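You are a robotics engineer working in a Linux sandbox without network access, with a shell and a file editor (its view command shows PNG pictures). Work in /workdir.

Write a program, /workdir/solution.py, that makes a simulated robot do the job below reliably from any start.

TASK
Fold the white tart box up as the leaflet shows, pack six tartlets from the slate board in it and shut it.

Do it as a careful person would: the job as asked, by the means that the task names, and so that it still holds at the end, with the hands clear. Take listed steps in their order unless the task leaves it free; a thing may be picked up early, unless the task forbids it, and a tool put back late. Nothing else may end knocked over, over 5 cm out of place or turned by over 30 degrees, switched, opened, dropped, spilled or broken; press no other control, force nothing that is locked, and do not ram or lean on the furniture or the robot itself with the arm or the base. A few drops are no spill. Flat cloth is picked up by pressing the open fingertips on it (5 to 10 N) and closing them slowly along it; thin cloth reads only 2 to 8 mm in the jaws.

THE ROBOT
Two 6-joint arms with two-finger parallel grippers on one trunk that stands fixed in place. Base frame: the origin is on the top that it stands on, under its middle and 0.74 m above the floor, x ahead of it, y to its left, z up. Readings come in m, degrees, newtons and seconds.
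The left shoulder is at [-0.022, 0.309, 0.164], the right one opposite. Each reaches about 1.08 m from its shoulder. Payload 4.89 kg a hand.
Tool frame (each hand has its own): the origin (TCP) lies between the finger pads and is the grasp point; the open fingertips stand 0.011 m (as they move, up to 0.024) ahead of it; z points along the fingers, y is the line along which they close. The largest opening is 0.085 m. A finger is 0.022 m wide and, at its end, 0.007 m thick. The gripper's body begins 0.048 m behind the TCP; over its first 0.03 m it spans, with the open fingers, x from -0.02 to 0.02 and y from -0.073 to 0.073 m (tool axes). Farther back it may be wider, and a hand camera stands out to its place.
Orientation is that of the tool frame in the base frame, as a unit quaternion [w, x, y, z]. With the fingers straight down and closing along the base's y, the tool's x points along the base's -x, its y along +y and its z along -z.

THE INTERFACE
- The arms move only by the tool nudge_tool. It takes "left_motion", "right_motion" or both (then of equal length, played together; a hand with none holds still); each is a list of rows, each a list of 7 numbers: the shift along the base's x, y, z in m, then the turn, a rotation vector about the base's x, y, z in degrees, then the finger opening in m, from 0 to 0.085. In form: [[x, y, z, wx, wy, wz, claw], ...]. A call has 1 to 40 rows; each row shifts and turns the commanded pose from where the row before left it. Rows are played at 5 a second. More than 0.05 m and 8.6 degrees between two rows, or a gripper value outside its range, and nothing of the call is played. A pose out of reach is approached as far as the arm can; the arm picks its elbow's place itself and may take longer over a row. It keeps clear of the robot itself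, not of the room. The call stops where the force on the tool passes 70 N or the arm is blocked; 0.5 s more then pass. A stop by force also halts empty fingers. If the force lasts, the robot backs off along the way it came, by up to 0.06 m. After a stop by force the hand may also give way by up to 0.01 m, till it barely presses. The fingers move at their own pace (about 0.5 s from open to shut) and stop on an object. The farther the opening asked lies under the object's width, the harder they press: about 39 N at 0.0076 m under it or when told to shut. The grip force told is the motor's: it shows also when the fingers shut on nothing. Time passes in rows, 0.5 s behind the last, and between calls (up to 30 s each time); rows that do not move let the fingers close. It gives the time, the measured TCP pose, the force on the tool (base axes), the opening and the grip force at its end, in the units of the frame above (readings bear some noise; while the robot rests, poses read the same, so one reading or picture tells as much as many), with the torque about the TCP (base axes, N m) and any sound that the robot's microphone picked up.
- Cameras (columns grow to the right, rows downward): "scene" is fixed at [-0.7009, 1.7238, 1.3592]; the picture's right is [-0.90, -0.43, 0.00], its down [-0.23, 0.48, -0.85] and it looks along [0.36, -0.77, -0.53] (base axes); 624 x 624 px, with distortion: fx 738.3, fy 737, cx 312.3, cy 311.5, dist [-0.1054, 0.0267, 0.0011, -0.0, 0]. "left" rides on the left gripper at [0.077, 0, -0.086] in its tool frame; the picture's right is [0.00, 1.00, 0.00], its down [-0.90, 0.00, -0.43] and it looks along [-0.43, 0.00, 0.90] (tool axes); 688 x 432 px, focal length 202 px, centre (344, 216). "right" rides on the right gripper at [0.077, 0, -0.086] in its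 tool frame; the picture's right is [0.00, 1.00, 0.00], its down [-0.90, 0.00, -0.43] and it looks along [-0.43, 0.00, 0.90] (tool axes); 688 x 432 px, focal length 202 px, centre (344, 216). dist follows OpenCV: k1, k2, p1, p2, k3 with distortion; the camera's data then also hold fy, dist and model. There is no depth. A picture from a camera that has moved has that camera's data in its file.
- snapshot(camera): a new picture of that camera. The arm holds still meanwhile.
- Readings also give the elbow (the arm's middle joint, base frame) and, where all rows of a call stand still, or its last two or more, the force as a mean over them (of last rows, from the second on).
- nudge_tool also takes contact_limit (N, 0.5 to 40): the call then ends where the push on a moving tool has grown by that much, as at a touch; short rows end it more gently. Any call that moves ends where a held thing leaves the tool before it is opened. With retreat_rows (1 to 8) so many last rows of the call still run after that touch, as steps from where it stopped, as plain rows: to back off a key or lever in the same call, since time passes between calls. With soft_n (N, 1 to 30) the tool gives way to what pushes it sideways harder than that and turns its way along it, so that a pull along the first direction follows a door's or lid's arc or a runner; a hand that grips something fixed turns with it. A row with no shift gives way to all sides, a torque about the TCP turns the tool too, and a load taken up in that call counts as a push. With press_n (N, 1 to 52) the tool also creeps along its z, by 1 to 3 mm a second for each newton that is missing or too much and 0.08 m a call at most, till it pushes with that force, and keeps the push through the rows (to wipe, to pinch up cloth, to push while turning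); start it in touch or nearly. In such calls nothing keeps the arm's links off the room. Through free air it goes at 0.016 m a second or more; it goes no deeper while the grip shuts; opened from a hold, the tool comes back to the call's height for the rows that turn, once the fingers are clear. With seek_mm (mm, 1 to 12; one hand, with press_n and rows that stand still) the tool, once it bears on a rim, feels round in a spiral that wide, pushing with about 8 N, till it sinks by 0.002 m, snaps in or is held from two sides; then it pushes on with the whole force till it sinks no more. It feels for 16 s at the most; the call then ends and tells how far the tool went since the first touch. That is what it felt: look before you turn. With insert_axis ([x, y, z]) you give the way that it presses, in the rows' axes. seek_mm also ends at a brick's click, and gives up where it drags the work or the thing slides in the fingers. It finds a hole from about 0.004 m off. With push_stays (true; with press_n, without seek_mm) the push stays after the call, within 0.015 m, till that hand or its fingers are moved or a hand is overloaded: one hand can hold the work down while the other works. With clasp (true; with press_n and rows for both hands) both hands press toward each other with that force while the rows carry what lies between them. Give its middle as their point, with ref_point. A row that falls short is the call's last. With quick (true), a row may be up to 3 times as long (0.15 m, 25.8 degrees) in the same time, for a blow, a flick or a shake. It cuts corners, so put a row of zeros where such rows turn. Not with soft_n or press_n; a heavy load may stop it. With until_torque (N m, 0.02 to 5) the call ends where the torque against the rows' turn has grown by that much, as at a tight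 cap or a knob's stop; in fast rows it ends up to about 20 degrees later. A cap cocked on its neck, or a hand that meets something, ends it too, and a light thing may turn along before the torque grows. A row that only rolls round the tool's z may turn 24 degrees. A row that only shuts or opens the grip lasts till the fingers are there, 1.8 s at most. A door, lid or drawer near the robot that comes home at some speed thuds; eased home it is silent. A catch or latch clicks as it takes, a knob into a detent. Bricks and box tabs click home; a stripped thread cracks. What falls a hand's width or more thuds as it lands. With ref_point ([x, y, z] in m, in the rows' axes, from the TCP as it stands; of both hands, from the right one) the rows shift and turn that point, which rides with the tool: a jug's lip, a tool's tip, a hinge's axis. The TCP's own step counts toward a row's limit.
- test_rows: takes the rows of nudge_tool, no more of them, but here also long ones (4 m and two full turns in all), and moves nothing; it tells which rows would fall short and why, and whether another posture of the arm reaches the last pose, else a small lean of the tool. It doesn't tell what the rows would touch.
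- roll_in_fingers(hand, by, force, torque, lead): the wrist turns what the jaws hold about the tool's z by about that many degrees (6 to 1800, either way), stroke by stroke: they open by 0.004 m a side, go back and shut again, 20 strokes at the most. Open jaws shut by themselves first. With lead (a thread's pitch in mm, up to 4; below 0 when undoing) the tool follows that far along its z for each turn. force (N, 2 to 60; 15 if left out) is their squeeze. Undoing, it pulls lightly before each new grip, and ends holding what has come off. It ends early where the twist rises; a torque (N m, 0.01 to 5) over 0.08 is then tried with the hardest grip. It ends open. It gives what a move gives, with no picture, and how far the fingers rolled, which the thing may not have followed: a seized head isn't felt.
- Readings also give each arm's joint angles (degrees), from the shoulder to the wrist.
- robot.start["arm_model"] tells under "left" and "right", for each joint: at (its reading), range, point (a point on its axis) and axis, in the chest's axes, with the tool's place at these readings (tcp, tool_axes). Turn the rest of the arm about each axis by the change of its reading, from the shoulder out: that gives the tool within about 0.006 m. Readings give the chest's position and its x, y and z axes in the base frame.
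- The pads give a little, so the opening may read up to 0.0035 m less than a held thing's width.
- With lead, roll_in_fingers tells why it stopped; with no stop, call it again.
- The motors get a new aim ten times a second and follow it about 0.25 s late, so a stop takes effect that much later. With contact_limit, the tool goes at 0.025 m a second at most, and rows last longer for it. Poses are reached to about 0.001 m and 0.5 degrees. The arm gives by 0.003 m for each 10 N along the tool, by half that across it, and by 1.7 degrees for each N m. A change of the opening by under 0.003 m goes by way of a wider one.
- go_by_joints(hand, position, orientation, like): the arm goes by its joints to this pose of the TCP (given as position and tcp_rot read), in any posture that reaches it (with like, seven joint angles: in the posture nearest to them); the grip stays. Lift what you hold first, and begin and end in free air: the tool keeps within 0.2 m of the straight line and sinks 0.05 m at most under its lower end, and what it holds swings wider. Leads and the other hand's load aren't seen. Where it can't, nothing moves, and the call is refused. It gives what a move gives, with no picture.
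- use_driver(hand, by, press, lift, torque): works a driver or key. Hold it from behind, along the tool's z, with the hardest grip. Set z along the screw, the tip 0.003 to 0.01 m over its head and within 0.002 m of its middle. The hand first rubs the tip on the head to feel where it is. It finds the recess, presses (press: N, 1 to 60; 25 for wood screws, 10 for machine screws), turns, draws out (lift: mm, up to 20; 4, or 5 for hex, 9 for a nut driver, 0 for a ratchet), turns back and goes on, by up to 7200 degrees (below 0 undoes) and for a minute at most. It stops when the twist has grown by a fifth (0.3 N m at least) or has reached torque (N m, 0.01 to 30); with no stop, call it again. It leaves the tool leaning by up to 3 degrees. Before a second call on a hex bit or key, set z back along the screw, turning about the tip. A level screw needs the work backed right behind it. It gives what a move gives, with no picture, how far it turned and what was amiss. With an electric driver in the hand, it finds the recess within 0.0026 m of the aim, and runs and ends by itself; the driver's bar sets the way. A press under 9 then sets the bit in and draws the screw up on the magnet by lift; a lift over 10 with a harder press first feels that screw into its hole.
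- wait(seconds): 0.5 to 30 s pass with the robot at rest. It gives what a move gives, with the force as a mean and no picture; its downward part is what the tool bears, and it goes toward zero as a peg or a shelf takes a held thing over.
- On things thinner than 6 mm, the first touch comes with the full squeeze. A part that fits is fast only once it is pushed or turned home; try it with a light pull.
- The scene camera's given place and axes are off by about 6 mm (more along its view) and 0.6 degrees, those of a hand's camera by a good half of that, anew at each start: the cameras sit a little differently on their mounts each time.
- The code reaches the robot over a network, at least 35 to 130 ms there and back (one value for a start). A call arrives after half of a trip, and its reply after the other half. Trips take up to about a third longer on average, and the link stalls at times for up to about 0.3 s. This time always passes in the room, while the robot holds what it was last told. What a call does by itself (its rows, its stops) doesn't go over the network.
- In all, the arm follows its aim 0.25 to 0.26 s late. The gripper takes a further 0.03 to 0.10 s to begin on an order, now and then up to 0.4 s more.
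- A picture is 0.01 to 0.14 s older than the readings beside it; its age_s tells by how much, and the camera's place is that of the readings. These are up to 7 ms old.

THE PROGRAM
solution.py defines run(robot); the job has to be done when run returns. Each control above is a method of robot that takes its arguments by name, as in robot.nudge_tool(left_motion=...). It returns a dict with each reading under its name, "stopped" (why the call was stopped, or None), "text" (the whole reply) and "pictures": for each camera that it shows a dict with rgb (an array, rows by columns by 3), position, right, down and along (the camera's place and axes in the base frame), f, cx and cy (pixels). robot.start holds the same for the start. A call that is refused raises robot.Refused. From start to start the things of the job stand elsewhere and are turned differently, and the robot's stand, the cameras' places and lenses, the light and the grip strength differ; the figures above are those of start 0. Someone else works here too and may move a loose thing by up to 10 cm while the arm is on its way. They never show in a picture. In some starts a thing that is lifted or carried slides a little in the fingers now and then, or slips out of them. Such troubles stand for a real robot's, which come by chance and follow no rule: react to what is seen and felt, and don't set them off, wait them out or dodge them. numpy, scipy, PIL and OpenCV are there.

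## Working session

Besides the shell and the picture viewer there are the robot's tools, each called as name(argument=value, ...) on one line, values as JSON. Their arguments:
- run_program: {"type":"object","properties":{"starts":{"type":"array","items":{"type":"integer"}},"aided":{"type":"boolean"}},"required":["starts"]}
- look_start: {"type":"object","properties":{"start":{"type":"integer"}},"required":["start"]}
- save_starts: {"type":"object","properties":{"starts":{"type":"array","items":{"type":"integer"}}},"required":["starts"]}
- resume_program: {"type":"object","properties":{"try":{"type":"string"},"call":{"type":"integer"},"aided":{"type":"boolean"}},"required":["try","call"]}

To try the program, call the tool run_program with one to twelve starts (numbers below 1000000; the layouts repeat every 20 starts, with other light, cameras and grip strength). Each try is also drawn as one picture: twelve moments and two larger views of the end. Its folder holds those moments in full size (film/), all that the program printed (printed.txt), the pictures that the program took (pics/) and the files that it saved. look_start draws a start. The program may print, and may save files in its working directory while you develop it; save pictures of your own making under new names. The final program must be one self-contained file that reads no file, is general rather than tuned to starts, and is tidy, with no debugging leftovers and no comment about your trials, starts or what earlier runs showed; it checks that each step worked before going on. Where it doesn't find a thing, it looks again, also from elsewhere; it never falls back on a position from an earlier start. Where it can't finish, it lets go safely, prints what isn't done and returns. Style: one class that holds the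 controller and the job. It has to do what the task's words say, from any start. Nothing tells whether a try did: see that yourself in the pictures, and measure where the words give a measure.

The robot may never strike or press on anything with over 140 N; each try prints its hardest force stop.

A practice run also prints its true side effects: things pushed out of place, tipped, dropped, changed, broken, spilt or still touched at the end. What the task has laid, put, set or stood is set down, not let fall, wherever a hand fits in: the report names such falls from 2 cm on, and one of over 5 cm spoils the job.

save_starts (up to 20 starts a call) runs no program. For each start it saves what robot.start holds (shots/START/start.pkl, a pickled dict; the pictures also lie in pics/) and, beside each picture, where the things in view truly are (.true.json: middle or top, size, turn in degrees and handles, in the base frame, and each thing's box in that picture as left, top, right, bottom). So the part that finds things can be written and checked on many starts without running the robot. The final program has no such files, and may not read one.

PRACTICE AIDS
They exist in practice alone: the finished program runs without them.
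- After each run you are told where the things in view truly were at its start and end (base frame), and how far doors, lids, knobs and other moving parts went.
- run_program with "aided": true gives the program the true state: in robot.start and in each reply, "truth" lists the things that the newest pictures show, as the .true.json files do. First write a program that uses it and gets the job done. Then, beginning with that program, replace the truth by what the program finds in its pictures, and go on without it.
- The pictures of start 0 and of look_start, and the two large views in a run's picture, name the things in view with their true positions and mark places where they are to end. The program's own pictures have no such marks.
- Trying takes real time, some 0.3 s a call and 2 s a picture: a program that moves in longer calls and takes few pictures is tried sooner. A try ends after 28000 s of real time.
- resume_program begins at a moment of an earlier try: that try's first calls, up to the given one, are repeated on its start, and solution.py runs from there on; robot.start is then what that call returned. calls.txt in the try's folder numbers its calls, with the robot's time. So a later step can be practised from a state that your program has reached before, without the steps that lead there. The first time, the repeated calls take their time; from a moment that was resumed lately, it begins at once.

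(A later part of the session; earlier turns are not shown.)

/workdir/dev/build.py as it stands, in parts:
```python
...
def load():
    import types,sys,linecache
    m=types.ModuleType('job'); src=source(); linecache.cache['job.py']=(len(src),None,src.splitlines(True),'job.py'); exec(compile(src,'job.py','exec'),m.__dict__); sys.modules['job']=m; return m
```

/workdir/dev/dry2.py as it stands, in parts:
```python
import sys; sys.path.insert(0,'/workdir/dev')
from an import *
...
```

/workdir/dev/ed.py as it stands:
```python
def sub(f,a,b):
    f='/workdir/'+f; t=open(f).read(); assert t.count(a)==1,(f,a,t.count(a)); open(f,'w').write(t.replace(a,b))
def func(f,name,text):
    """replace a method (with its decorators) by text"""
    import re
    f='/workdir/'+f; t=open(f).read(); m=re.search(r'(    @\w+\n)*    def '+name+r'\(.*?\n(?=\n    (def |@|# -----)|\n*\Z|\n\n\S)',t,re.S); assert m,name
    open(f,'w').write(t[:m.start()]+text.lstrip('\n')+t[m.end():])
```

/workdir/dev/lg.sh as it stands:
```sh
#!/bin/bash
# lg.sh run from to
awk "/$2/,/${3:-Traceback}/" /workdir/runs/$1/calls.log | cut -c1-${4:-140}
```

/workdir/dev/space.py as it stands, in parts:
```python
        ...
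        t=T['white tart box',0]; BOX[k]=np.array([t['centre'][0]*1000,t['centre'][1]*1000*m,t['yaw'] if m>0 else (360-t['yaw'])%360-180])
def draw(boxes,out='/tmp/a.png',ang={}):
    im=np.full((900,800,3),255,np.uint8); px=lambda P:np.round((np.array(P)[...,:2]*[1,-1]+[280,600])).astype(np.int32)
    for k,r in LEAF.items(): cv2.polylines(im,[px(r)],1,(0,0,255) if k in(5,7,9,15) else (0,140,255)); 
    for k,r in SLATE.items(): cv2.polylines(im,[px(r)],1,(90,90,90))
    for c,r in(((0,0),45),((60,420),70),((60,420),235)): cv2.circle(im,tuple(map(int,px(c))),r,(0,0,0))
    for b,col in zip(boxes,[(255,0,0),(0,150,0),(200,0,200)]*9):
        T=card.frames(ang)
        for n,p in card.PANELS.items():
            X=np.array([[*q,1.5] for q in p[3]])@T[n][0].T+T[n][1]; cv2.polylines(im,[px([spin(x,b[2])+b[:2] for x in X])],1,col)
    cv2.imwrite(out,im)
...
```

resume_program(try="058_start1", call=214, aided=true)

```text
start 1: the program ran to its end; ended at 879 s after 277 calls; force stops 0; side effects: none; picture: runs/069_start1/film.png
truly, at the start (base frame, m): white tart box middle [0.157, 0.199, 0.002], turned -21.0 degrees; tartlet middle [0.057, -0.235, 0.021], turned -104.0 degrees; white tart box inside top [0.157, 0.201, 0.003], turned -21.0 degrees; tartlet middle [0.129, -0.264, 0.021], turned 162.0 degrees; tartlet middle [0.087, -0.16, 0.021], turned -57.0 degrees; tartlet middle [0.159, -0.19, 0.021], turned -151.0 degrees; tart box leaflet middle [0.468, 0.132, 0.133], turned -105.0 degrees; white tart box right front ear middle [0.238, 0.053, 0.002], turned to -0.0 degrees (shut 90.0, open 0.0); white tart box right side middle [0.277, 0.153, 0.002], turned to 0.0 degrees (shut 90.0, open 0.0); white tart box right back ear middle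 [0.314, 0.25, 0.002], turned to 0.0 degrees (shut 90.0, open 0.0)
truly, at the end (base frame, m): white tart box middle [0.163, 0.041, 0.002], turned -1.0 degrees; white tart box inside top [0.163, 0.043, 0.003], turned -1.0 degrees; white tart box back wall middle [0.165, 0.124, 0.024], turned to 87.2 degrees (shut 90.0, open 0.0); white tart box wall top middle [0.161, -0.037, 0.047], turned to 81.0 degrees (shut 90.0, open 0.0); white tart box lid middle [0.163, 0.048, 0.047], turned to 92.7 degrees (shut 90.0, open 0.0); white tart box lid flap middle [0.161, -0.029, 0.028], turned to 86.8 degrees (shut 90.0, open 0.0); white tart box inner wall middle [0.161, -0.034, 0.026], turned to 97.9 degrees (shut 90.0, open 0.0); white tart box front wall middle [0.161, -0.041, 0.024], turned to 89.4 degrees (shut 90.0, open 0.0); white tart box right back ear middle [0.246, 0.118, 0.024], turned to 89.3 degrees (shut 90.0, open 0.0); white tart box right lid wing middle [0.263, 0.043, 0.029], turned to 95.5 degrees (shut 90.0, open 0.0); white tart box left side middle [0.056, 0.044, 0.024], turned to 89.8 degrees (shut 90.0, open 0.0); white tart box right side middle [0.269, 0.039, 0.024], turned to 89.2 degrees (shut 90.0, open 0.0); slate board middle [0.144, -0.227, 0.006], turned 68.0 degrees; tart box leaflet middle [0.468, 0.132, 0.133], turned -105.0 degrees
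truly, parts that move: white tart box right front ear turns from 90 (shut) to 0 (open) degrees: -0 at the start, -0 to 96.3 on the way, 89.6 at the end; white tart box right side turns from 90 (shut) to 0 (open) degrees: 0 at the start, 0 to 89.2 on the way, 89.2 at the end; white tart box right back ear turns from 90 (shut) to 0 (open) degrees: 0 at the start, 0 to 90 on the way, 89.3 at the end; white tart box left side turns from 90 (shut) to 0 (open) degrees: 82.1 at the start, 81.6 to 90.2 on the way, 89.8 at the end; white tart box left back ear turns from 90 (shut) to 0 (open) degrees: 84.9 at the start, 84.6 to 90 on the way, 89.4 at the end; white tart box left front ear turns from 90 (shut) to 0 (open) degrees: 84.4 at the start, 84.3 to 95.3 on the way, 89.6 at the end; white tart box back wall turns from 90 (shut) to 0 (open) degrees: 0.1 at the start, -17.3 to 90.5 on the way, 87.2 at the end; white tart box front wall turns from 90 (shut) to 0 (open) degrees: 0 at the start, -0.1 to 90.6 on the way, 89.4 at the end
done 1008 s real
```

```bash
cd /workdir; dev/lg.sh 069_start1 'lock_front' 'XXX' 135 | grep -v -E "^[0-9]+ (travel|lift)" | head -n 120
```

```text
275 lock_front<fold_front:496  n[88,-81,66] F[0,1,-1] w0.0  
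277 lock_front<fold_front:500  n[89,-80,52] F[-7,1,24] w0.0 miss7 f[0,-78,8] F[0,0,0] w9.6 IW=113 WT=66 LS=88 box[131.8, 207.6, -1.3] !
278 lock_front<fold_front:500  n[89,-80,50] F[-5,1,20] w0.0 miss6 f[0,-78,8] F[3,0,-2] w9.5 IW=112 WT=68 
279 lock_front<fold_front:500  n[89,-80,49] F[-4,0,25] w0.0 miss7 f[0,-78,8] F[2,0,-2] w9.5 IW=100 WT=80 RS=89  heard: click, click
280 lock_front<fold_front:500  n[89,-80,49] F[-5,3,31] w0.0 miss9 f[0,-79,8] F[1,0,-2] w9.5  
281 lock_front<fold_front:500  n[89,-80,48] F[-6,3,38] w0.0 miss10 f[0,-79,8] F[2,-1,-2] w9.5 IW=96 WT=85 
282 lock_front<fold_front:500  n[89,-80,48] F[-7,2,44] w0.0 miss12 f[0,-79,8] F[2,-1,-2] w9.5 IW=92 WT=89 
283 lock_front<fold_front:504  n[63,41,119] F[-1,0,0] w0.0  
284 grip<lock_front:214  f[-1,-78,9] F[0,0,0] w26.5 WT=87 
   locate [131.6, 206.8, -1.1] was [130.6, 207.2, -1.1]
== 10 raising the back wall and lid (from call 288, 472.8 s)
   locate [131.6, 206.8, -1.1] was [131.6, 206.8, -1.1]
294 take_wall<raise_lid:533  f[46,-79,14] F[0,0,0] w29.4  
295 grip<take_wall:214  f[46,-79,13] F[0,0,0] w9.5 IW=94 
296 carry<raise_lid:546  f[45,-79,14] F[0,0,0] w9.5 box[156.4, 74.4, 1.9] 
297 carry<raise_lid:546  f[46,-79,14] F[3,1,0] w9.5 box[158.4, 28.6, -1.2] 
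298 raise_lid:578  f[46,-86,14] F[1,0,0] w9.5 LID=-10 BW=-17 box[158.4, 18.0, -0.5]t26 
301 raise_lid:582  n[-159,192,91] F[-1,0,0] w60.4 box[158.3, 20.5, -1.6]t27 
303 raise_lid:584  n[-115,195,88] F[-4,3,0] w61.1 LID=-3 box[164.6, 23.4, -5.5]t27 
304 grip<raise_lid:214  n[-109,194,88] F[-2,1,1] w10.4 LW=-2 WT=86 LID=-7 box[159.9, 21.5, -2.2]t27 
305 raise_lid:587  n[-112,165,107] F[-1,2,0] w11.0 f[46,-78,15] F[3,-2,2] w9.6 LW=1 LB=86 LID=11 box[156.8, 28.8, 0.1]t2 
306 raise_lid:594  n[-124,83,160] F[-2,0,0] w10.4 f[45,-78,15] F[0,-1,-1] w9.6 LID=8 RB=89 box[159.3, 46.3, 0.4]t1 
307 raise_lid:596  n[-126,104,159] F[1,0,0] w3.3 IW=95 LW=-1 
308 grip<leave_wall:214  f[45,-78,16] F[0,0,0] w28.5 WT=84 
309 leave_wall<raise_lid:539  f[46,-78,84] F[0,0,0] w28.5 LB=88 
313 raise_lid:600  f[127,104,160] F[1,-1,0] w49.2  
314 grip<raise_lid:214  f[126,104,157] F[0,0,0] w2.7  
315 raise_lid:604  f[126,103,159] F[0,0,-2] w2.7 n[-126,104,160] F[-1,0,2] w2.8  
== 11 folding in the wings (from call 315, 532.3 s)
316 fold_wing<fold_wings:623  f[92,82,160] F[-2,-1,-1] w2.8 RW=113 
317 fold_wing<fold_wings:624  f[115,82,160] F[-3,0,0] w2.8 RW=58 
318 grip<fold_wing:214  f[116,83,161] F[0,0,0] w24.1  
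319 fold_wing<fold_wings:626  f[152,110,238] F[1,0,0] w36.0  
320 fold_wing<fold_wings:627  f[128,103,159] F[0,0,0] w36.0  
321 fold_wing<fold_wings:629  f[103,92,159] F[3,1,1] w35.8 RW=86 box[158.4, 44.6, -0.3]t2 
322 fold_wing<fold_wings:629  f[92,93,159] F[5,1,0] w34.4 RW=108 
323 fold_wing<fold_wings:629  f[80,98,159] F[3,1,0] w8.7 RW=169 
324 fold_wing<fold_wings:630  f[80,100,160] F[3,0,-1] w8.7  
325 fold_wings:639  f[114,97,159] F[0,-1,0] w44.6 RW=96 
326 fold_wings:641  f[139,103,248] F[0,-1,0] w44.6  
330 fold_wings:644  f[55,109,213] F[-1,0,1] w44.6  
331 grip<fold_wings:214  f[54,108,210] F[0,0,0] w2.8  
332 fold_wing<fold_wings:623  n[-93,82,161] F[-1,-1,1] w3.1 LW=114 box[159.7, 46.3, -0.3]t2 
333 fold_wing<fold_wings:624  n[-116,83,161] F[-1,0,1] w2.7 LW=58 box[158.7, 46.1, -0.0]t2 
334 grip<fold_wing:214  n[-116,83,162] F[0,0,0] w24.1 FL=5 BW=69 box[158.4, 31.4, -0.3]t3 
335 fold_wing<fold_wings:626  n[-151,110,239] F[0,1,1] w35.4  
336 fold_wing<fold_wings:627  n[-128,104,158] F[1,0,-1] w35.4  
337 fold_wing<fold_wings:629  n[-103,92,159] F[-3,-1,1] w36.3 LW=89 box[161.2, 27.4, -0.2]t3 
338 fold_wing<fold_wings:629  n[-92,94,159] F[-4,-1,0] w34.8 LW=112 
339 fold_wing<fold_wings:629  n[-62,97,141] F[-1,-1,1] w10.2 LW=169 FL=2 LID=10 BW=72 box[163.2, 41.2, 0.1]t2 !!  (left hand): the held
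340 fold_wing<fold_wings:629  n[-62,99,141] F[0,-1,0] w9.9  
341 fold_wing<fold_wings:630  n[-61,99,141] F[-2,-1,0] w7.9 LW=172 box[163.4, 43.7, -0.2]t2 
== 12 folding in the flap (from call 341, 612.1 s)
342 fold_flap:652  n[-60,133,133] F[2,0,2] w7.9 f[55,159,198] F[-1,-1,0] w2.8 LID=7 BW=62 RB=87 box[165.7, 47.7, 0.4]t2 
343 fold_flap:653  f[55,159,199] F[-1,1,1] w3.0 box[163.6, 47.3, 0.2]t1 
344 fold_flap:654  f[55,142,189] F[2,3,2] w3.0 FL=104 box[158.6, 48.1, -1.0] 
345 fold_flap:656  f[56,147,197] F[0,2,1] w3.0 FL=54 box[158.6, 46.9, -1.0]t1 
346 grip<fold_flap:214  f[56,147,197] F[0,0,0] w24.1  
347 fold_flap:658  f[55,118,239] F[0,0,0] w24.1  
== 13 packing the tartlets (from call 347, 630.7 s)
   locate [159.0, 46.0, -0.7] was [160.0, 46.0, 0.0]
359 pack_one<pack:684  f[-70,-206,19] F[0,0,0] w66.1  
360 grip<pack_one:214  f[-70,-206,15] F[0,0,0] w46.4  
361 pack_one<pack:688  f[-70,-207,26] F[-1,0,-1] w46.4  
362 pack_one<pack:690  f[-69,-206,19] F[0,-1,0] w46.4  
363 pack_one<pack:692  f[-69,-207,18] F[-1,0,0] w60.3  
364 grip<pack_one:214  f[-69,-207,16] F[0,0,0] w46.3  
365 pack_one<pack:697  f[-60,31,19] F[0,0,0] w46.3  
366 pack_one<pack:699  f[-60,29,11] F[-1,0,1] w46.3 box[159.9, 46.1, -0.6]t1 
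367 grip<pack_one:214  f[-60,29,13] F[0,0,0] w56.1  
368 pack_one<pack:701  f[20,-111,91] F[0,0,0] w56.1  
   locate [159.7, 46.3, -0.3] was [159.0, 46.0, -0.7]
378 pack_one<pack:684  f[72,-266,19] F[0,0,0] w66.4  
379 grip<pack_one:214  f[71,-267,15] F[0,0,0] w46.8  
380 pack_one<pack:697  f[-59,-25,17] F[0,0,0] w46.8  
381 pack_one<pack:699  f[-60,-25,10] F[0,0,-1] w46.8  
382 grip<pack_one:214  f[-60,-25,12] F[0,0,0] w56.3  
383 pack_one<pack:701  f[22,-111,92] F[0,-1,0] w56.3  
   locate [160.3, 46.7, -0.3] was [159.7, 46.3, -0.3]
393 pack_one<pack:684  f[0,-237,18] F[0,0,0] w65.1  
394 grip<pack_one:214  f[0,-237,14] F[0,0,1] w46.0  
395 pack_one<pack:697  f[-2,30,17] F[0,-1,0] w46.0 box[160.8, 46.8, -0.1]t1 
396 pack_one<pack:699  f[0,30,10] F[0,0,0] w46.0  
397 grip<pack_one:214  f[0,30,11] F[0,0,0] w56.7  
398 pack_one<pack:701  f[20,-109,91] F[0,0,0] w56.7  
   locate [160.7, 47.0, -0.3] was [160.3, 46.7, -0.3]
408 pack_one<pack:684  f[-101,-283,22] F[-1,1,0] w66.3  
409 grip<pack_one:214  f[-101,-285,18] F[0,0,0] w46.9  
410 pack_one<pack:688  f[-71,-205,27] F[-1,0,1] w46.9  
411 pack_one<pack:690  f[-72,-206,20] F[0,1,0] w46.9  
412 pack_one<pack:692  f[-73,-207,19] F[-2,1,0] w59.4  
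413 grip<pack_one:214  f[-73,-207,17] F[0,0,1] w46.6  
414 pack_one<pack:697  f[63,30,19] F[1,1,0] w46.6  
415 pack_one<pack:699  f[62,30,12] F[1,0,2] w46.6  
416 grip<pack_one:214  f[62,30,13] F[0,0,0] w55.7  
417 pack_one<pack:701  f[21,-110,91] F[-1,0,0] w55.7  
   locate [161.0, 47.3, 0.0] was [160.7, 47.0, -0.3]
427 pack_one<pack:684  f[40,-340,20] F[0,0,0] w66.1 box[160.8, 47.8, -0.1]t1 
428 grip<pack_one:214  f[39,-341,16] F[0,0,0] w46.6  
429 pack_one<pack:688  f[-75,-206,27] F[0,0,0] w46.6  
430 pack_one<pack:690  f[-74,-207,20] F[0,-1,-1] w46.6  
431 pack_one<pack:692  f[-74,-207,19] F[0,0,0] w61.0  
432 grip<pack_one:214  f[-74,-207,17] F[0,0,1] w46.7  
433 pack_one<pack:697  f[-2,-25,17] F[0,0,0] w46.7  
434 pack_one<pack:699  f[-1,-26,11] F[0,0,0] w46.7  
435 grip<pack_one:214  f[-1,-26,13] F[0,0,0] w56.9  
436 pack_one<pack:701  f[20,-110,91] F[-1,-1,1] w56.9  
   locate [161.0, 47.7, 0.0] was [161.0, 47.3, 0.0]
446 pack_one<pack:684  f[-32,-311,21] F[0,1,1] w65.6  
447 grip<pack_one:214  f[-33,-312,18] F[0,0,1] w47.0  
448 pack_one<pack:688  f[-73,-209,28] F[-1,1,0] w47.0  
449 pack_one<pack:690  f[-72,-209,21] F[0,-1,0] w47.0  
450 pack_one<pack:692  f[-74,-208,18] F[-1,0,0] w60.2  
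451 grip<pack_one:214  f[-74,-208,16] F[0,0,0] w46.4  
452 pack_one<pack:697  f[61,-27,18] F[0,-1,0] w46.4  
453 pack_one<pack:699  f[62,-27,9] F[0,0,0] w46.4  
454 grip<pack_one:214  f[62,-27,11] F[0,0,0] w56.2  
455 pack_one<pack:701  f[21,-111,91] F[-1,0,1] w56.2  
== 14 shutting the box (from call 455, 811.7 s)
   locate [161.1, 47.8, 0.0] was [161.0, 47.7, 0.0]
```

View /workdir/runs/069_start1/film.png

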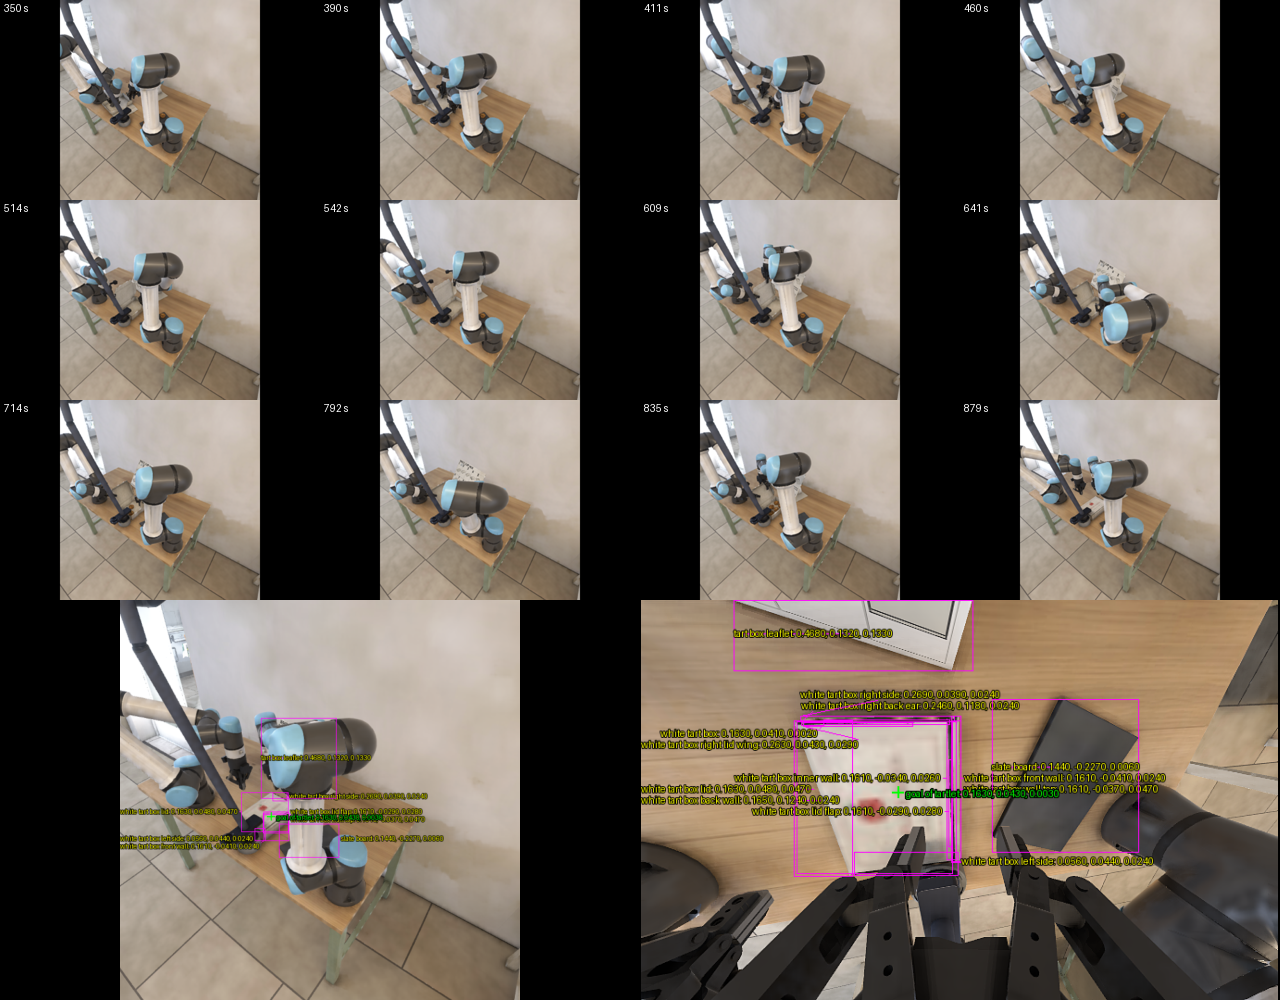

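```bash
cd /workdir; dev/lg.sh 069_start1 '== 14' 'XXX' 150 | grep -v -E "^[0-9]+ (travel|lift)"; grep -h -o "WT=[0-9]*" runs/05[12]_start13/printed.txt | tail -3; grep -o "WT=[0-9]*" runs/069_start1/calls.log | tail -5
```

```text
== 14 shutting the box (from call 455, 811.7 s)
   locate [161.1, 47.8, 0.0] was [161.0, 47.7, 0.0]
461 take_wall<shut:533  f[45,-79,25] F[0,1,1] w30.1  
462 grip<take_wall:214  f[45,-78,25] F[0,0,0] w9.7 IW=98 
463 shut:735  n[-66,105,142] F[-1,1,0] w64.0 LW=104 box[161.9, 47.6, -0.2] 
464 grip<leave_wall:214  f[45,-79,25] F[0,0,0] w27.7 WT=81 
465 leave_wall<shut:539  f[47,-79,83] F[0,-1,0] w27.7  
   locate [161.9, 47.6, -0.2] was [161.1, 47.8, 0.0]
471 shut:740  f[35,132,161] F[1,0,0] w75.7  
472 shut:741  f[37,104,157] F[-1,1,2] w76.5 BW=70 
473 grip<shut:214  n[-72,106,146] F[0,0,0] w85.0  
474 shut:743  n[-143,117,246] F[1,0,0] w85.0  
475 shut:744  f[35,-59,83] F[0,0,1] w75.7 LID=61 box[162.3, 42.2, -1.7] 
   locate [162.4, 42.3, -1.8] was [161.9, 47.6, -0.2]
481 shut:750  n[-31,94,15] F[0,0,0] w0.0 RB=90 
482 shut:751  f[36,-61,103] F[0,0,0] w66.5 LID=64 box[162.1, 41.3, -2.1] 
483 shut:754  f[36,-48,96] F[1,-2,2] w52.1 BW=87 FL=73 LID=68 box[162.6, 39.6, -2.5] 
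484 shut:754  f[36,-45,86] F[1,-3,2] w35.0 FL=110 LID=72 
485 shut:754  f[37,-45,82] F[1,-1,2] w27.6 BW=89 FL=127 box[163.4, 41.1, -1.7] 
486 shut:754  f[37,-50,59] F[-1,-2,1] w34.9 FL=111 LID=82 box[162.9, 42.4, -1.3] 
487 shut:755  f[36,-64,68] F[-1,0,1] w50.5 FL=93 LID=84 box[162.9, 41.4, -1.3] 
488 shut:756  f[36,-65,51] F[1,0,1] w50.5 FL=87 LID=93 
489 shut:757  f[36,-65,171] F[0,0,0] w50.1 n[-31,109,136] F[0,0,0] w0.0 BW=87 
   locate [162.8, 41.4, -1.4] was [162.4, 42.3, -1.8]
WT=90
WT=89
WT=87
WT=86
WT=84
WT=81
```

```bash
cd /workdir; cat > dev/vd.py <<'EOF'
import sys; sys.path.insert(0,'/workdir/dev')
import pickle,glob,os,numpy as np,cv2
from PIL import Image
def shots(run):
    S=pickle.load(open(f'/workdir/runs/{run}/shots.pkl','rb')); files=sorted(glob.glob(f'/workdir/runs/{run}/pics/*.png'))
    files=[f for f in files if not os.path.basename(f).startswith('000')]
    assert len(files)==len(S),(run,len(files),len(S))
    for s,f in zip(S,files): s['file']=f; s['run']=run
    return S
def rgb(s): return np.array(Image.open(s['file']).convert('RGB'))
def sheet(ims,out='/tmp/a.png',cols=3,scale=1.0):
    h,w=ims[0].shape[:2]; W=np.zeros((h*((len(ims)+cols-1)//cols),w*cols,3),np.uint8)
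    for i,im in enumerate(ims): W[i//cols*h:i//cols*h+h,i%cols*w:i%cols*w+w]=im
    Image.fromarray(cv2.resize(W,None,fx=scale,fy=scale,interpolation=cv2.INTER_AREA if scale<1 else cv2.INTER_CUBIC)).save(out)
def label(im,t): cv2.putText(im,t,(4,22),0,0.7,(0,255,0),2); return im
EOF
ls runs/069_start1/pics | head -5; ls runs/069_start1/pics | wc -l;  ls runs/058_start1/pics | wc -l; python - <<'EOF'
import sys; sys.path.insert(0,'/workdir/dev')
from vd import *
for r in ('058_start1','069_start1'):
    S=shots(r); print(len(S),[ (i,s['where'].split('<')[1].split(':')[0] if '<' in s['where'] else s['where'],s['kind'][:7]) for i,s in enumerate(S) if s['hand']=='far'])
S=shots('058_start1')
sheet([label(rgb(s),f"{i} {s['hand']} {s['kind']}") for i,s in enumerate(S[:24])],cols=4,scale=0.6)
EOF
```

```text
252_right.json
252_right.png
262_left.json
262_left.png
263_right.json
94
134
64 [(1, 'survey:746', 'find'), (3, 'survey:748', 'locate'), (5, 'drag_blank:309', 'locate'), (7, 'drag_blank:309', 'locate'), (8, 'learn_cameras:759', 'calibra'), (9, 'learn_cameras:759', 'calibra'), (10, 'learn_cameras:759', 'calibra'), (15, 'fold_side:380', 'locate'), (17, 'fold_side:387', 'locate'), (19, 'fold_side:398', 'confirm'), (21, 'fold_side', 'locate'), (23, 'fold_side', 'locate'), (25, 'fold_side:380', 'locate'), (27, 'fold_side:387', 'locate'), (29, 'fold_side:398', 'confirm'), (31, 'fold_ear', 'locate'), (33, 'fold_ear', 'locate'), (35, 'fold_ear:429', 'locate'), (37, 'fold_ear:435', 'confirm'), (39, 'fold_ear', 'locate'), (41, 'fold_ear', 'locate'), (43, 'fold_ear:429', 'locate'), (45, 'fold_ear:435', 'confirm'), (47, 'fold_ear:429', 'locate'), (49, 'fold_ear:435', 'confirm'), (51, 'fold_ear:429', 'locate'), (53, 'fold_ear:435', 'confirm'), (55, 'fold_front', 'locate'), (57, 'fold_front',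 'locate'), (59, 'fold_front', 'locate'), (61, 'fold_front', 'locate'), (63, 'fold_front:496', 'confirm')]Traceback (most recent call last):
  File "<stdin>", line 4, in <module>
  File "/workdir/dev/vd.py", line 7, in shots
    assert len(files)==len(S),(run,len(files),len(S))
           ^^^^^^^^^^^^^^^^^^
AssertionError: ('069_start1', 47, 46)
```

View /tmp/a.png

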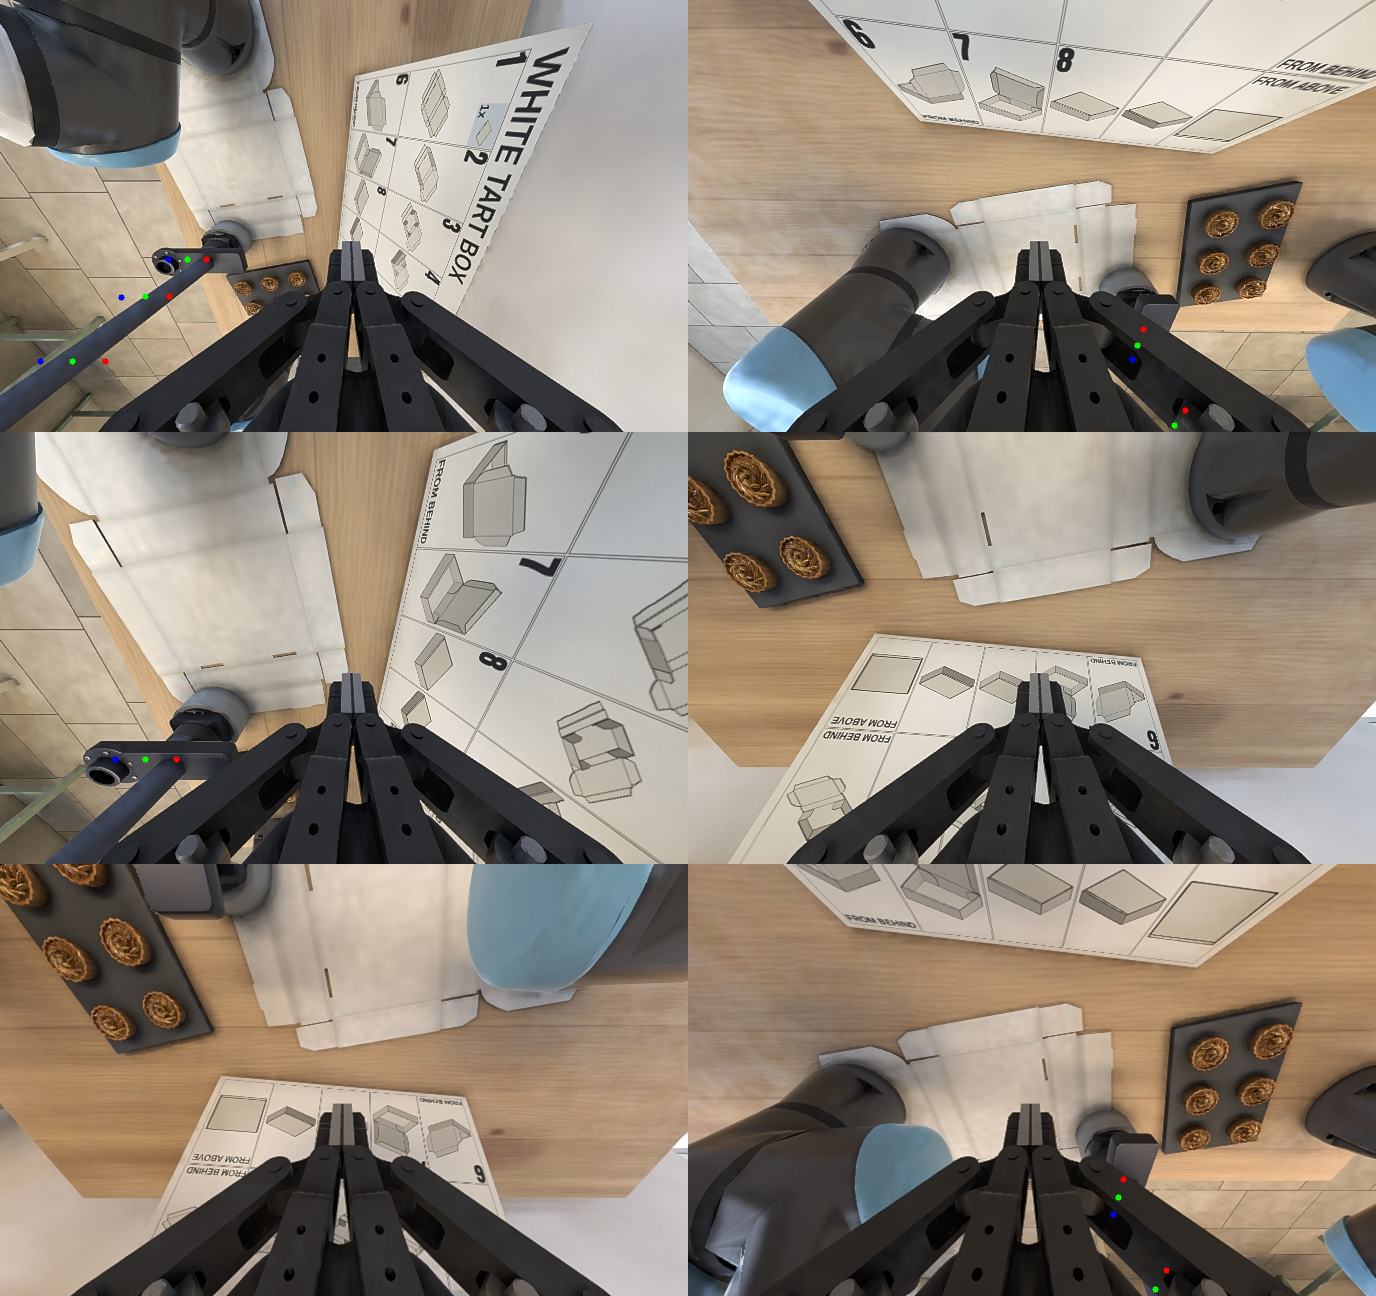

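```bash
cd /workdir; ls runs/069_start1/pics/*.png | head -3; python - <<'EOF'
import sys; sys.path.insert(0,'/workdir/dev')
from ed import *
sub('dev/vd.py',"    assert len(files)==len(S),(run,len(files),len(S))\n","    files=files[-len(S):]\n    assert all(s['arm'] in f for s,f in zip(S,files)),run\n")
from vd import *
S=shots('069_start1'); print([ (i,s['where'].split(':')[0],s['kind'][:7]) for i,s in enumerate(S) if s['hand']=='far'])
S=shots('058_start1')
sheet([label(rgb(s),f"{i} {s['hand']} {s['kind']}") for i,s in enumerate(S[:24])],cols=4,scale=0.55)
sheet([label(rgb(s),f"{i} {s['hand']} {s['kind']}") for i,s in list(enumerate(S))[24:56]],'/tmp/b.png',cols=4,scale=0.55)
EOF
```

```text
runs/069_start1/pics/252_right.png
runs/069_start1/pics/262_left.png
runs/069_start1/pics/263_right.png
[(1, 'slide<fold_front', 'locate'), (3, 'slide<fold_front', 'locate'), (5, 'crease_front<fold_front', 'locate'), (7, 'lift_front<fold_front', 'locate'), (9, 'roll_front<fold_front', 'locate'), (11, 'fold_front', 'confirm'), (13, 'take_wall<raise_lid', 'locate'), (15, 'pack', 'locate'), (16, 'pack', 'tartlet'), (17, 'pack_one<pack', 'tartlet'), (19, 'pack', 'locate'), (20, 'pack', 'tartlet'), (21, 'pack_one<pack', 'tartlet'), (23, 'pack', 'locate'), (24, 'pack', 'tartlet'), (25, 'pack_one<pack', 'tartlet'), (27, 'pack', 'locate'), (28, 'pack', 'tartlet'), (29, 'pack_one<pack', 'tartlet'), (31, 'pack', 'locate'), (32, 'pack', 'tartlet'), (33, 'pack_one<pack', 'tartlet'), (35, 'pack', 'locate'), (36, 'pack', 'tartlet'), (37, 'pack_one<pack', 'tartlet'), (39, 'take_wall<shut', 'locate'), (41, 'shut', 'locate'), (43, 'shut', 'locate'), (45, 'shut', 'confirm')]
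```

View /tmp/a.png

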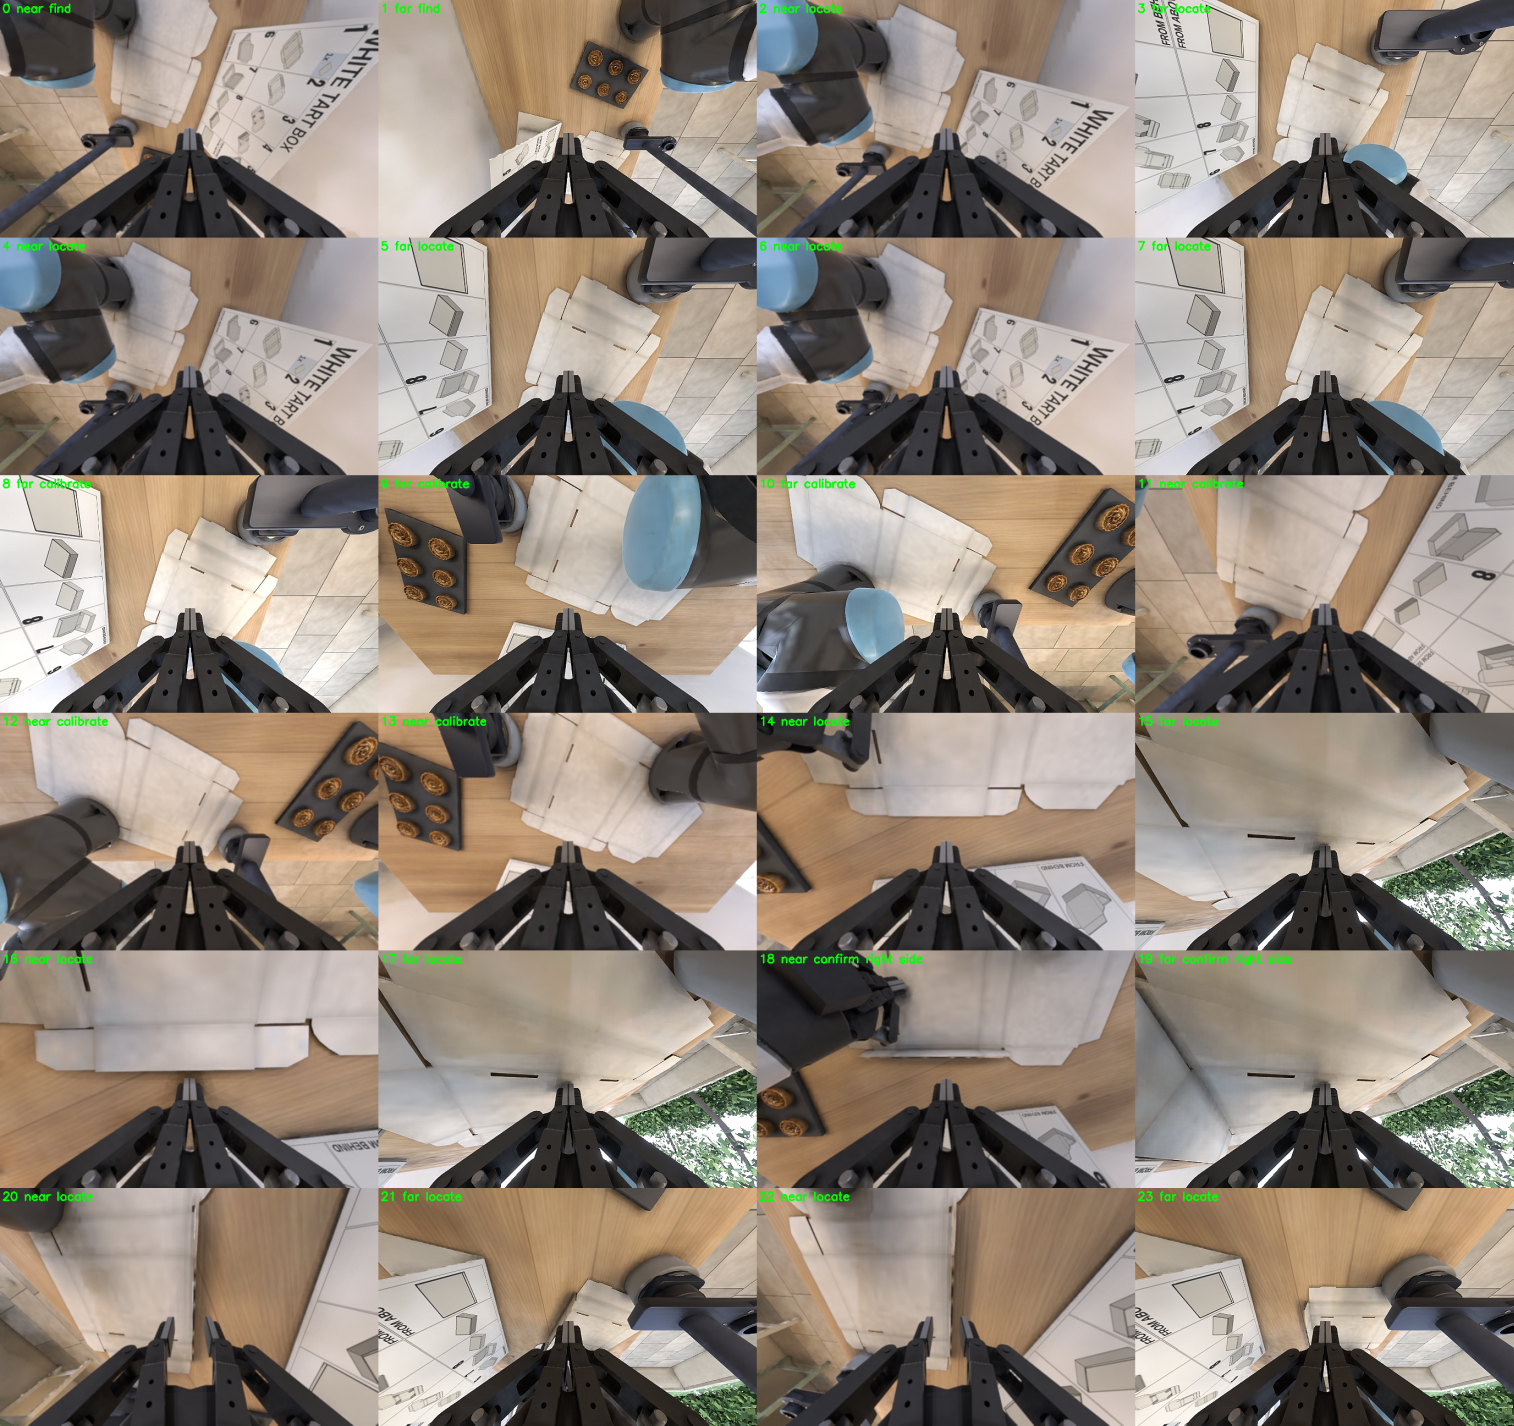

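View /tmp/b.png

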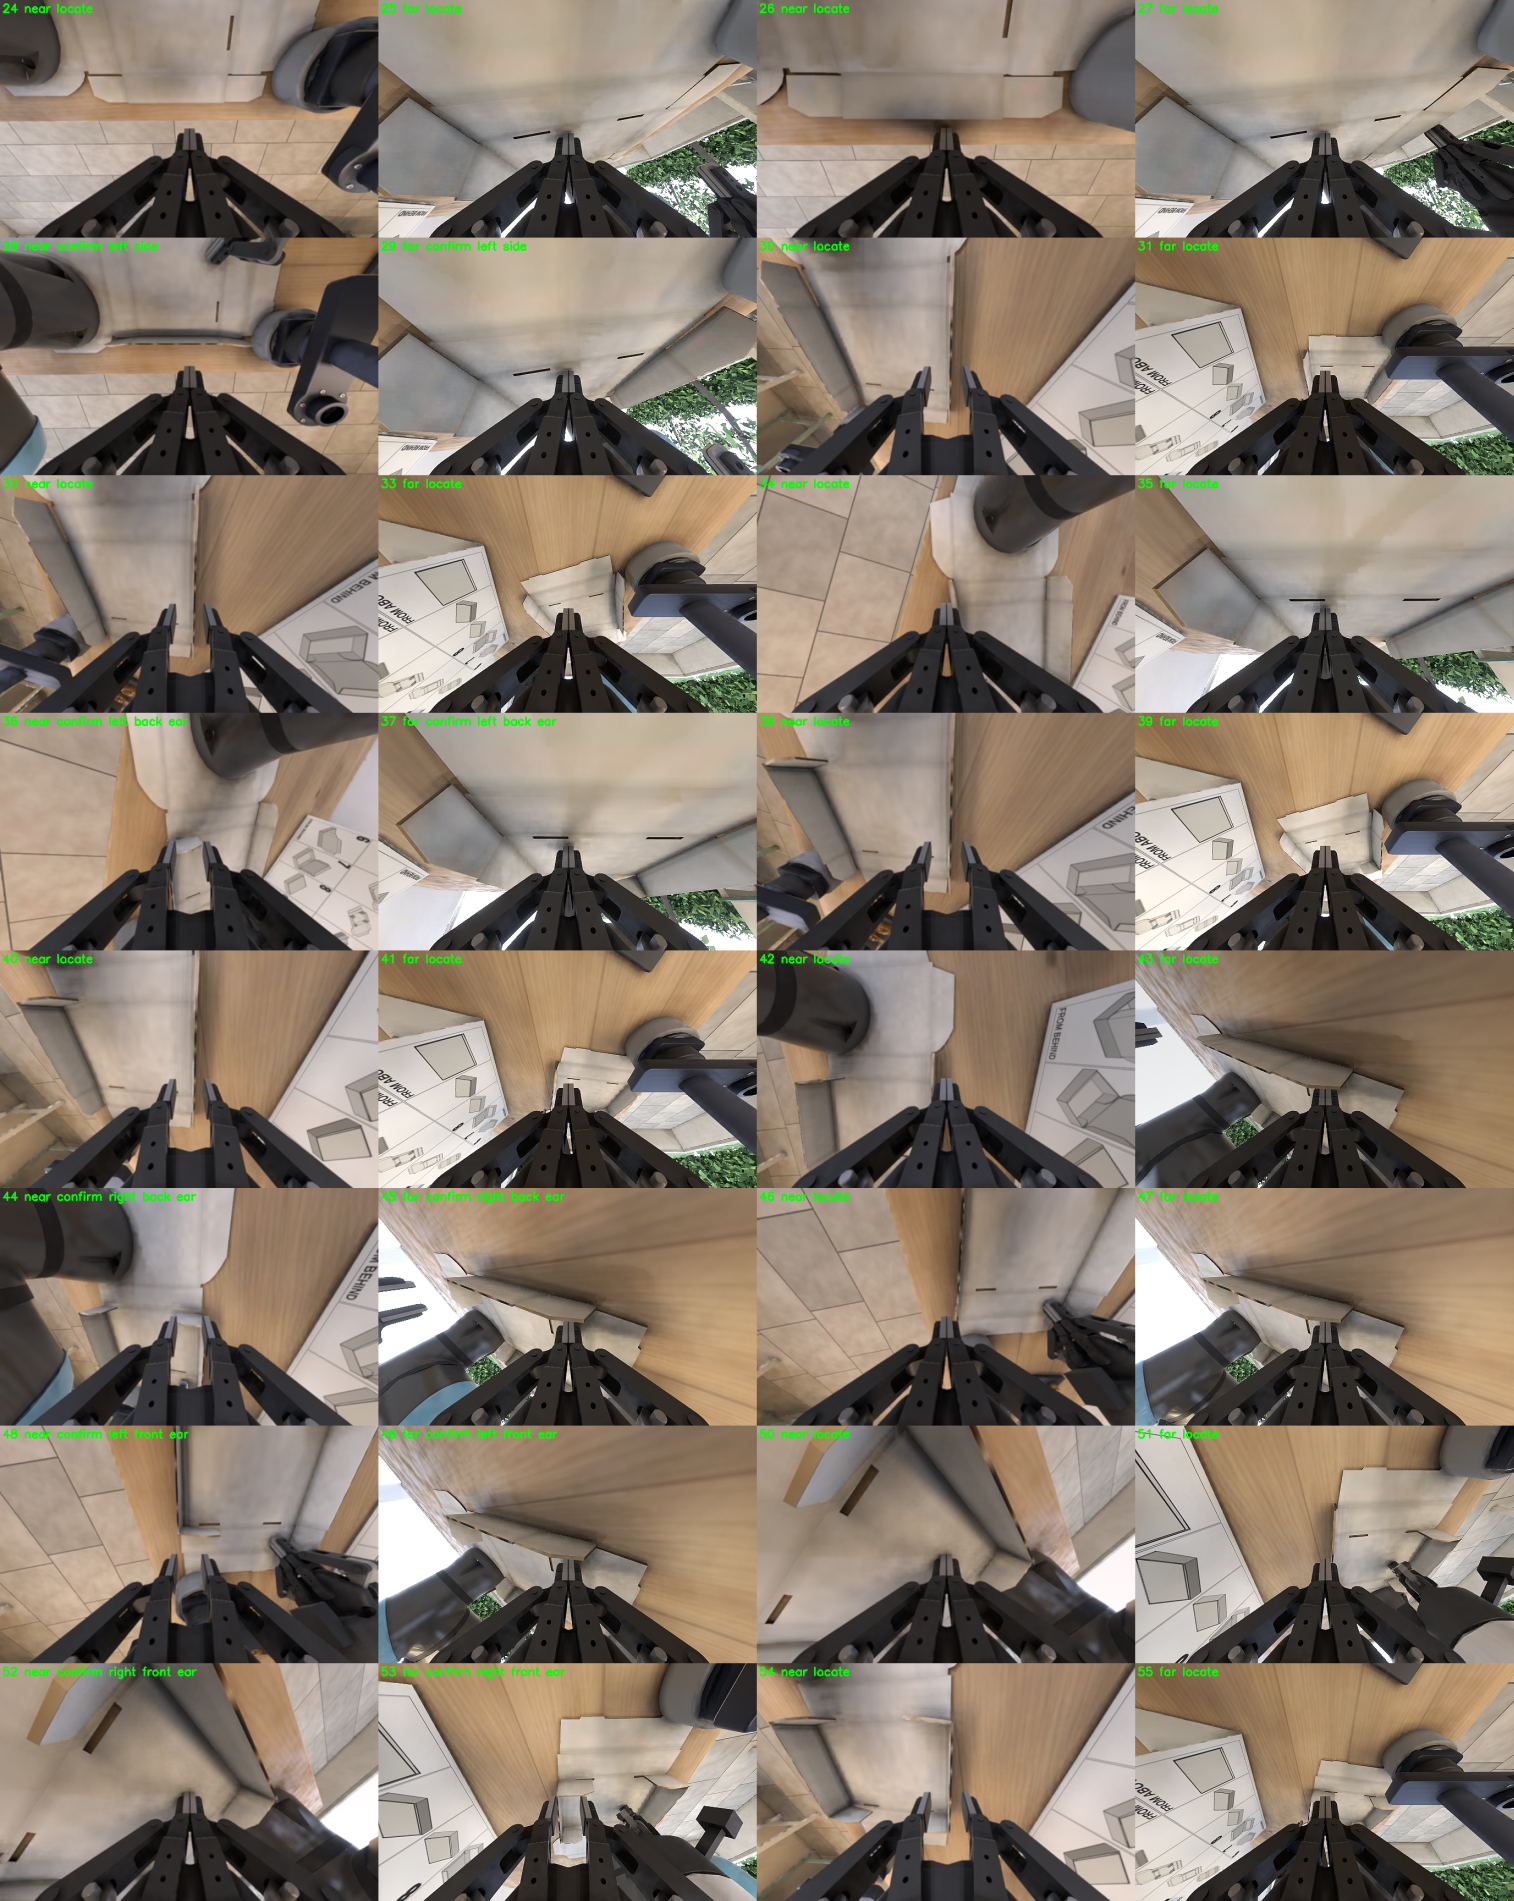

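```bash
cd /workdir; python - <<'EOF'
import sys; sys.path.insert(0,'/workdir/dev')
from vd import *
S=shots('069_start1')
idx=[4,5,6,7,8,9,10,11,12,13,14,15,17,21,34,35,37,38,39,41,42,43,44,45]
sheet([label(rgb(S[i]),f"{i} {S[i]['hand']} {S[i]['where'].split('<')[0]}") for i in idx],cols=4,scale=0.55)
EOF
```

```text
(no output)
```

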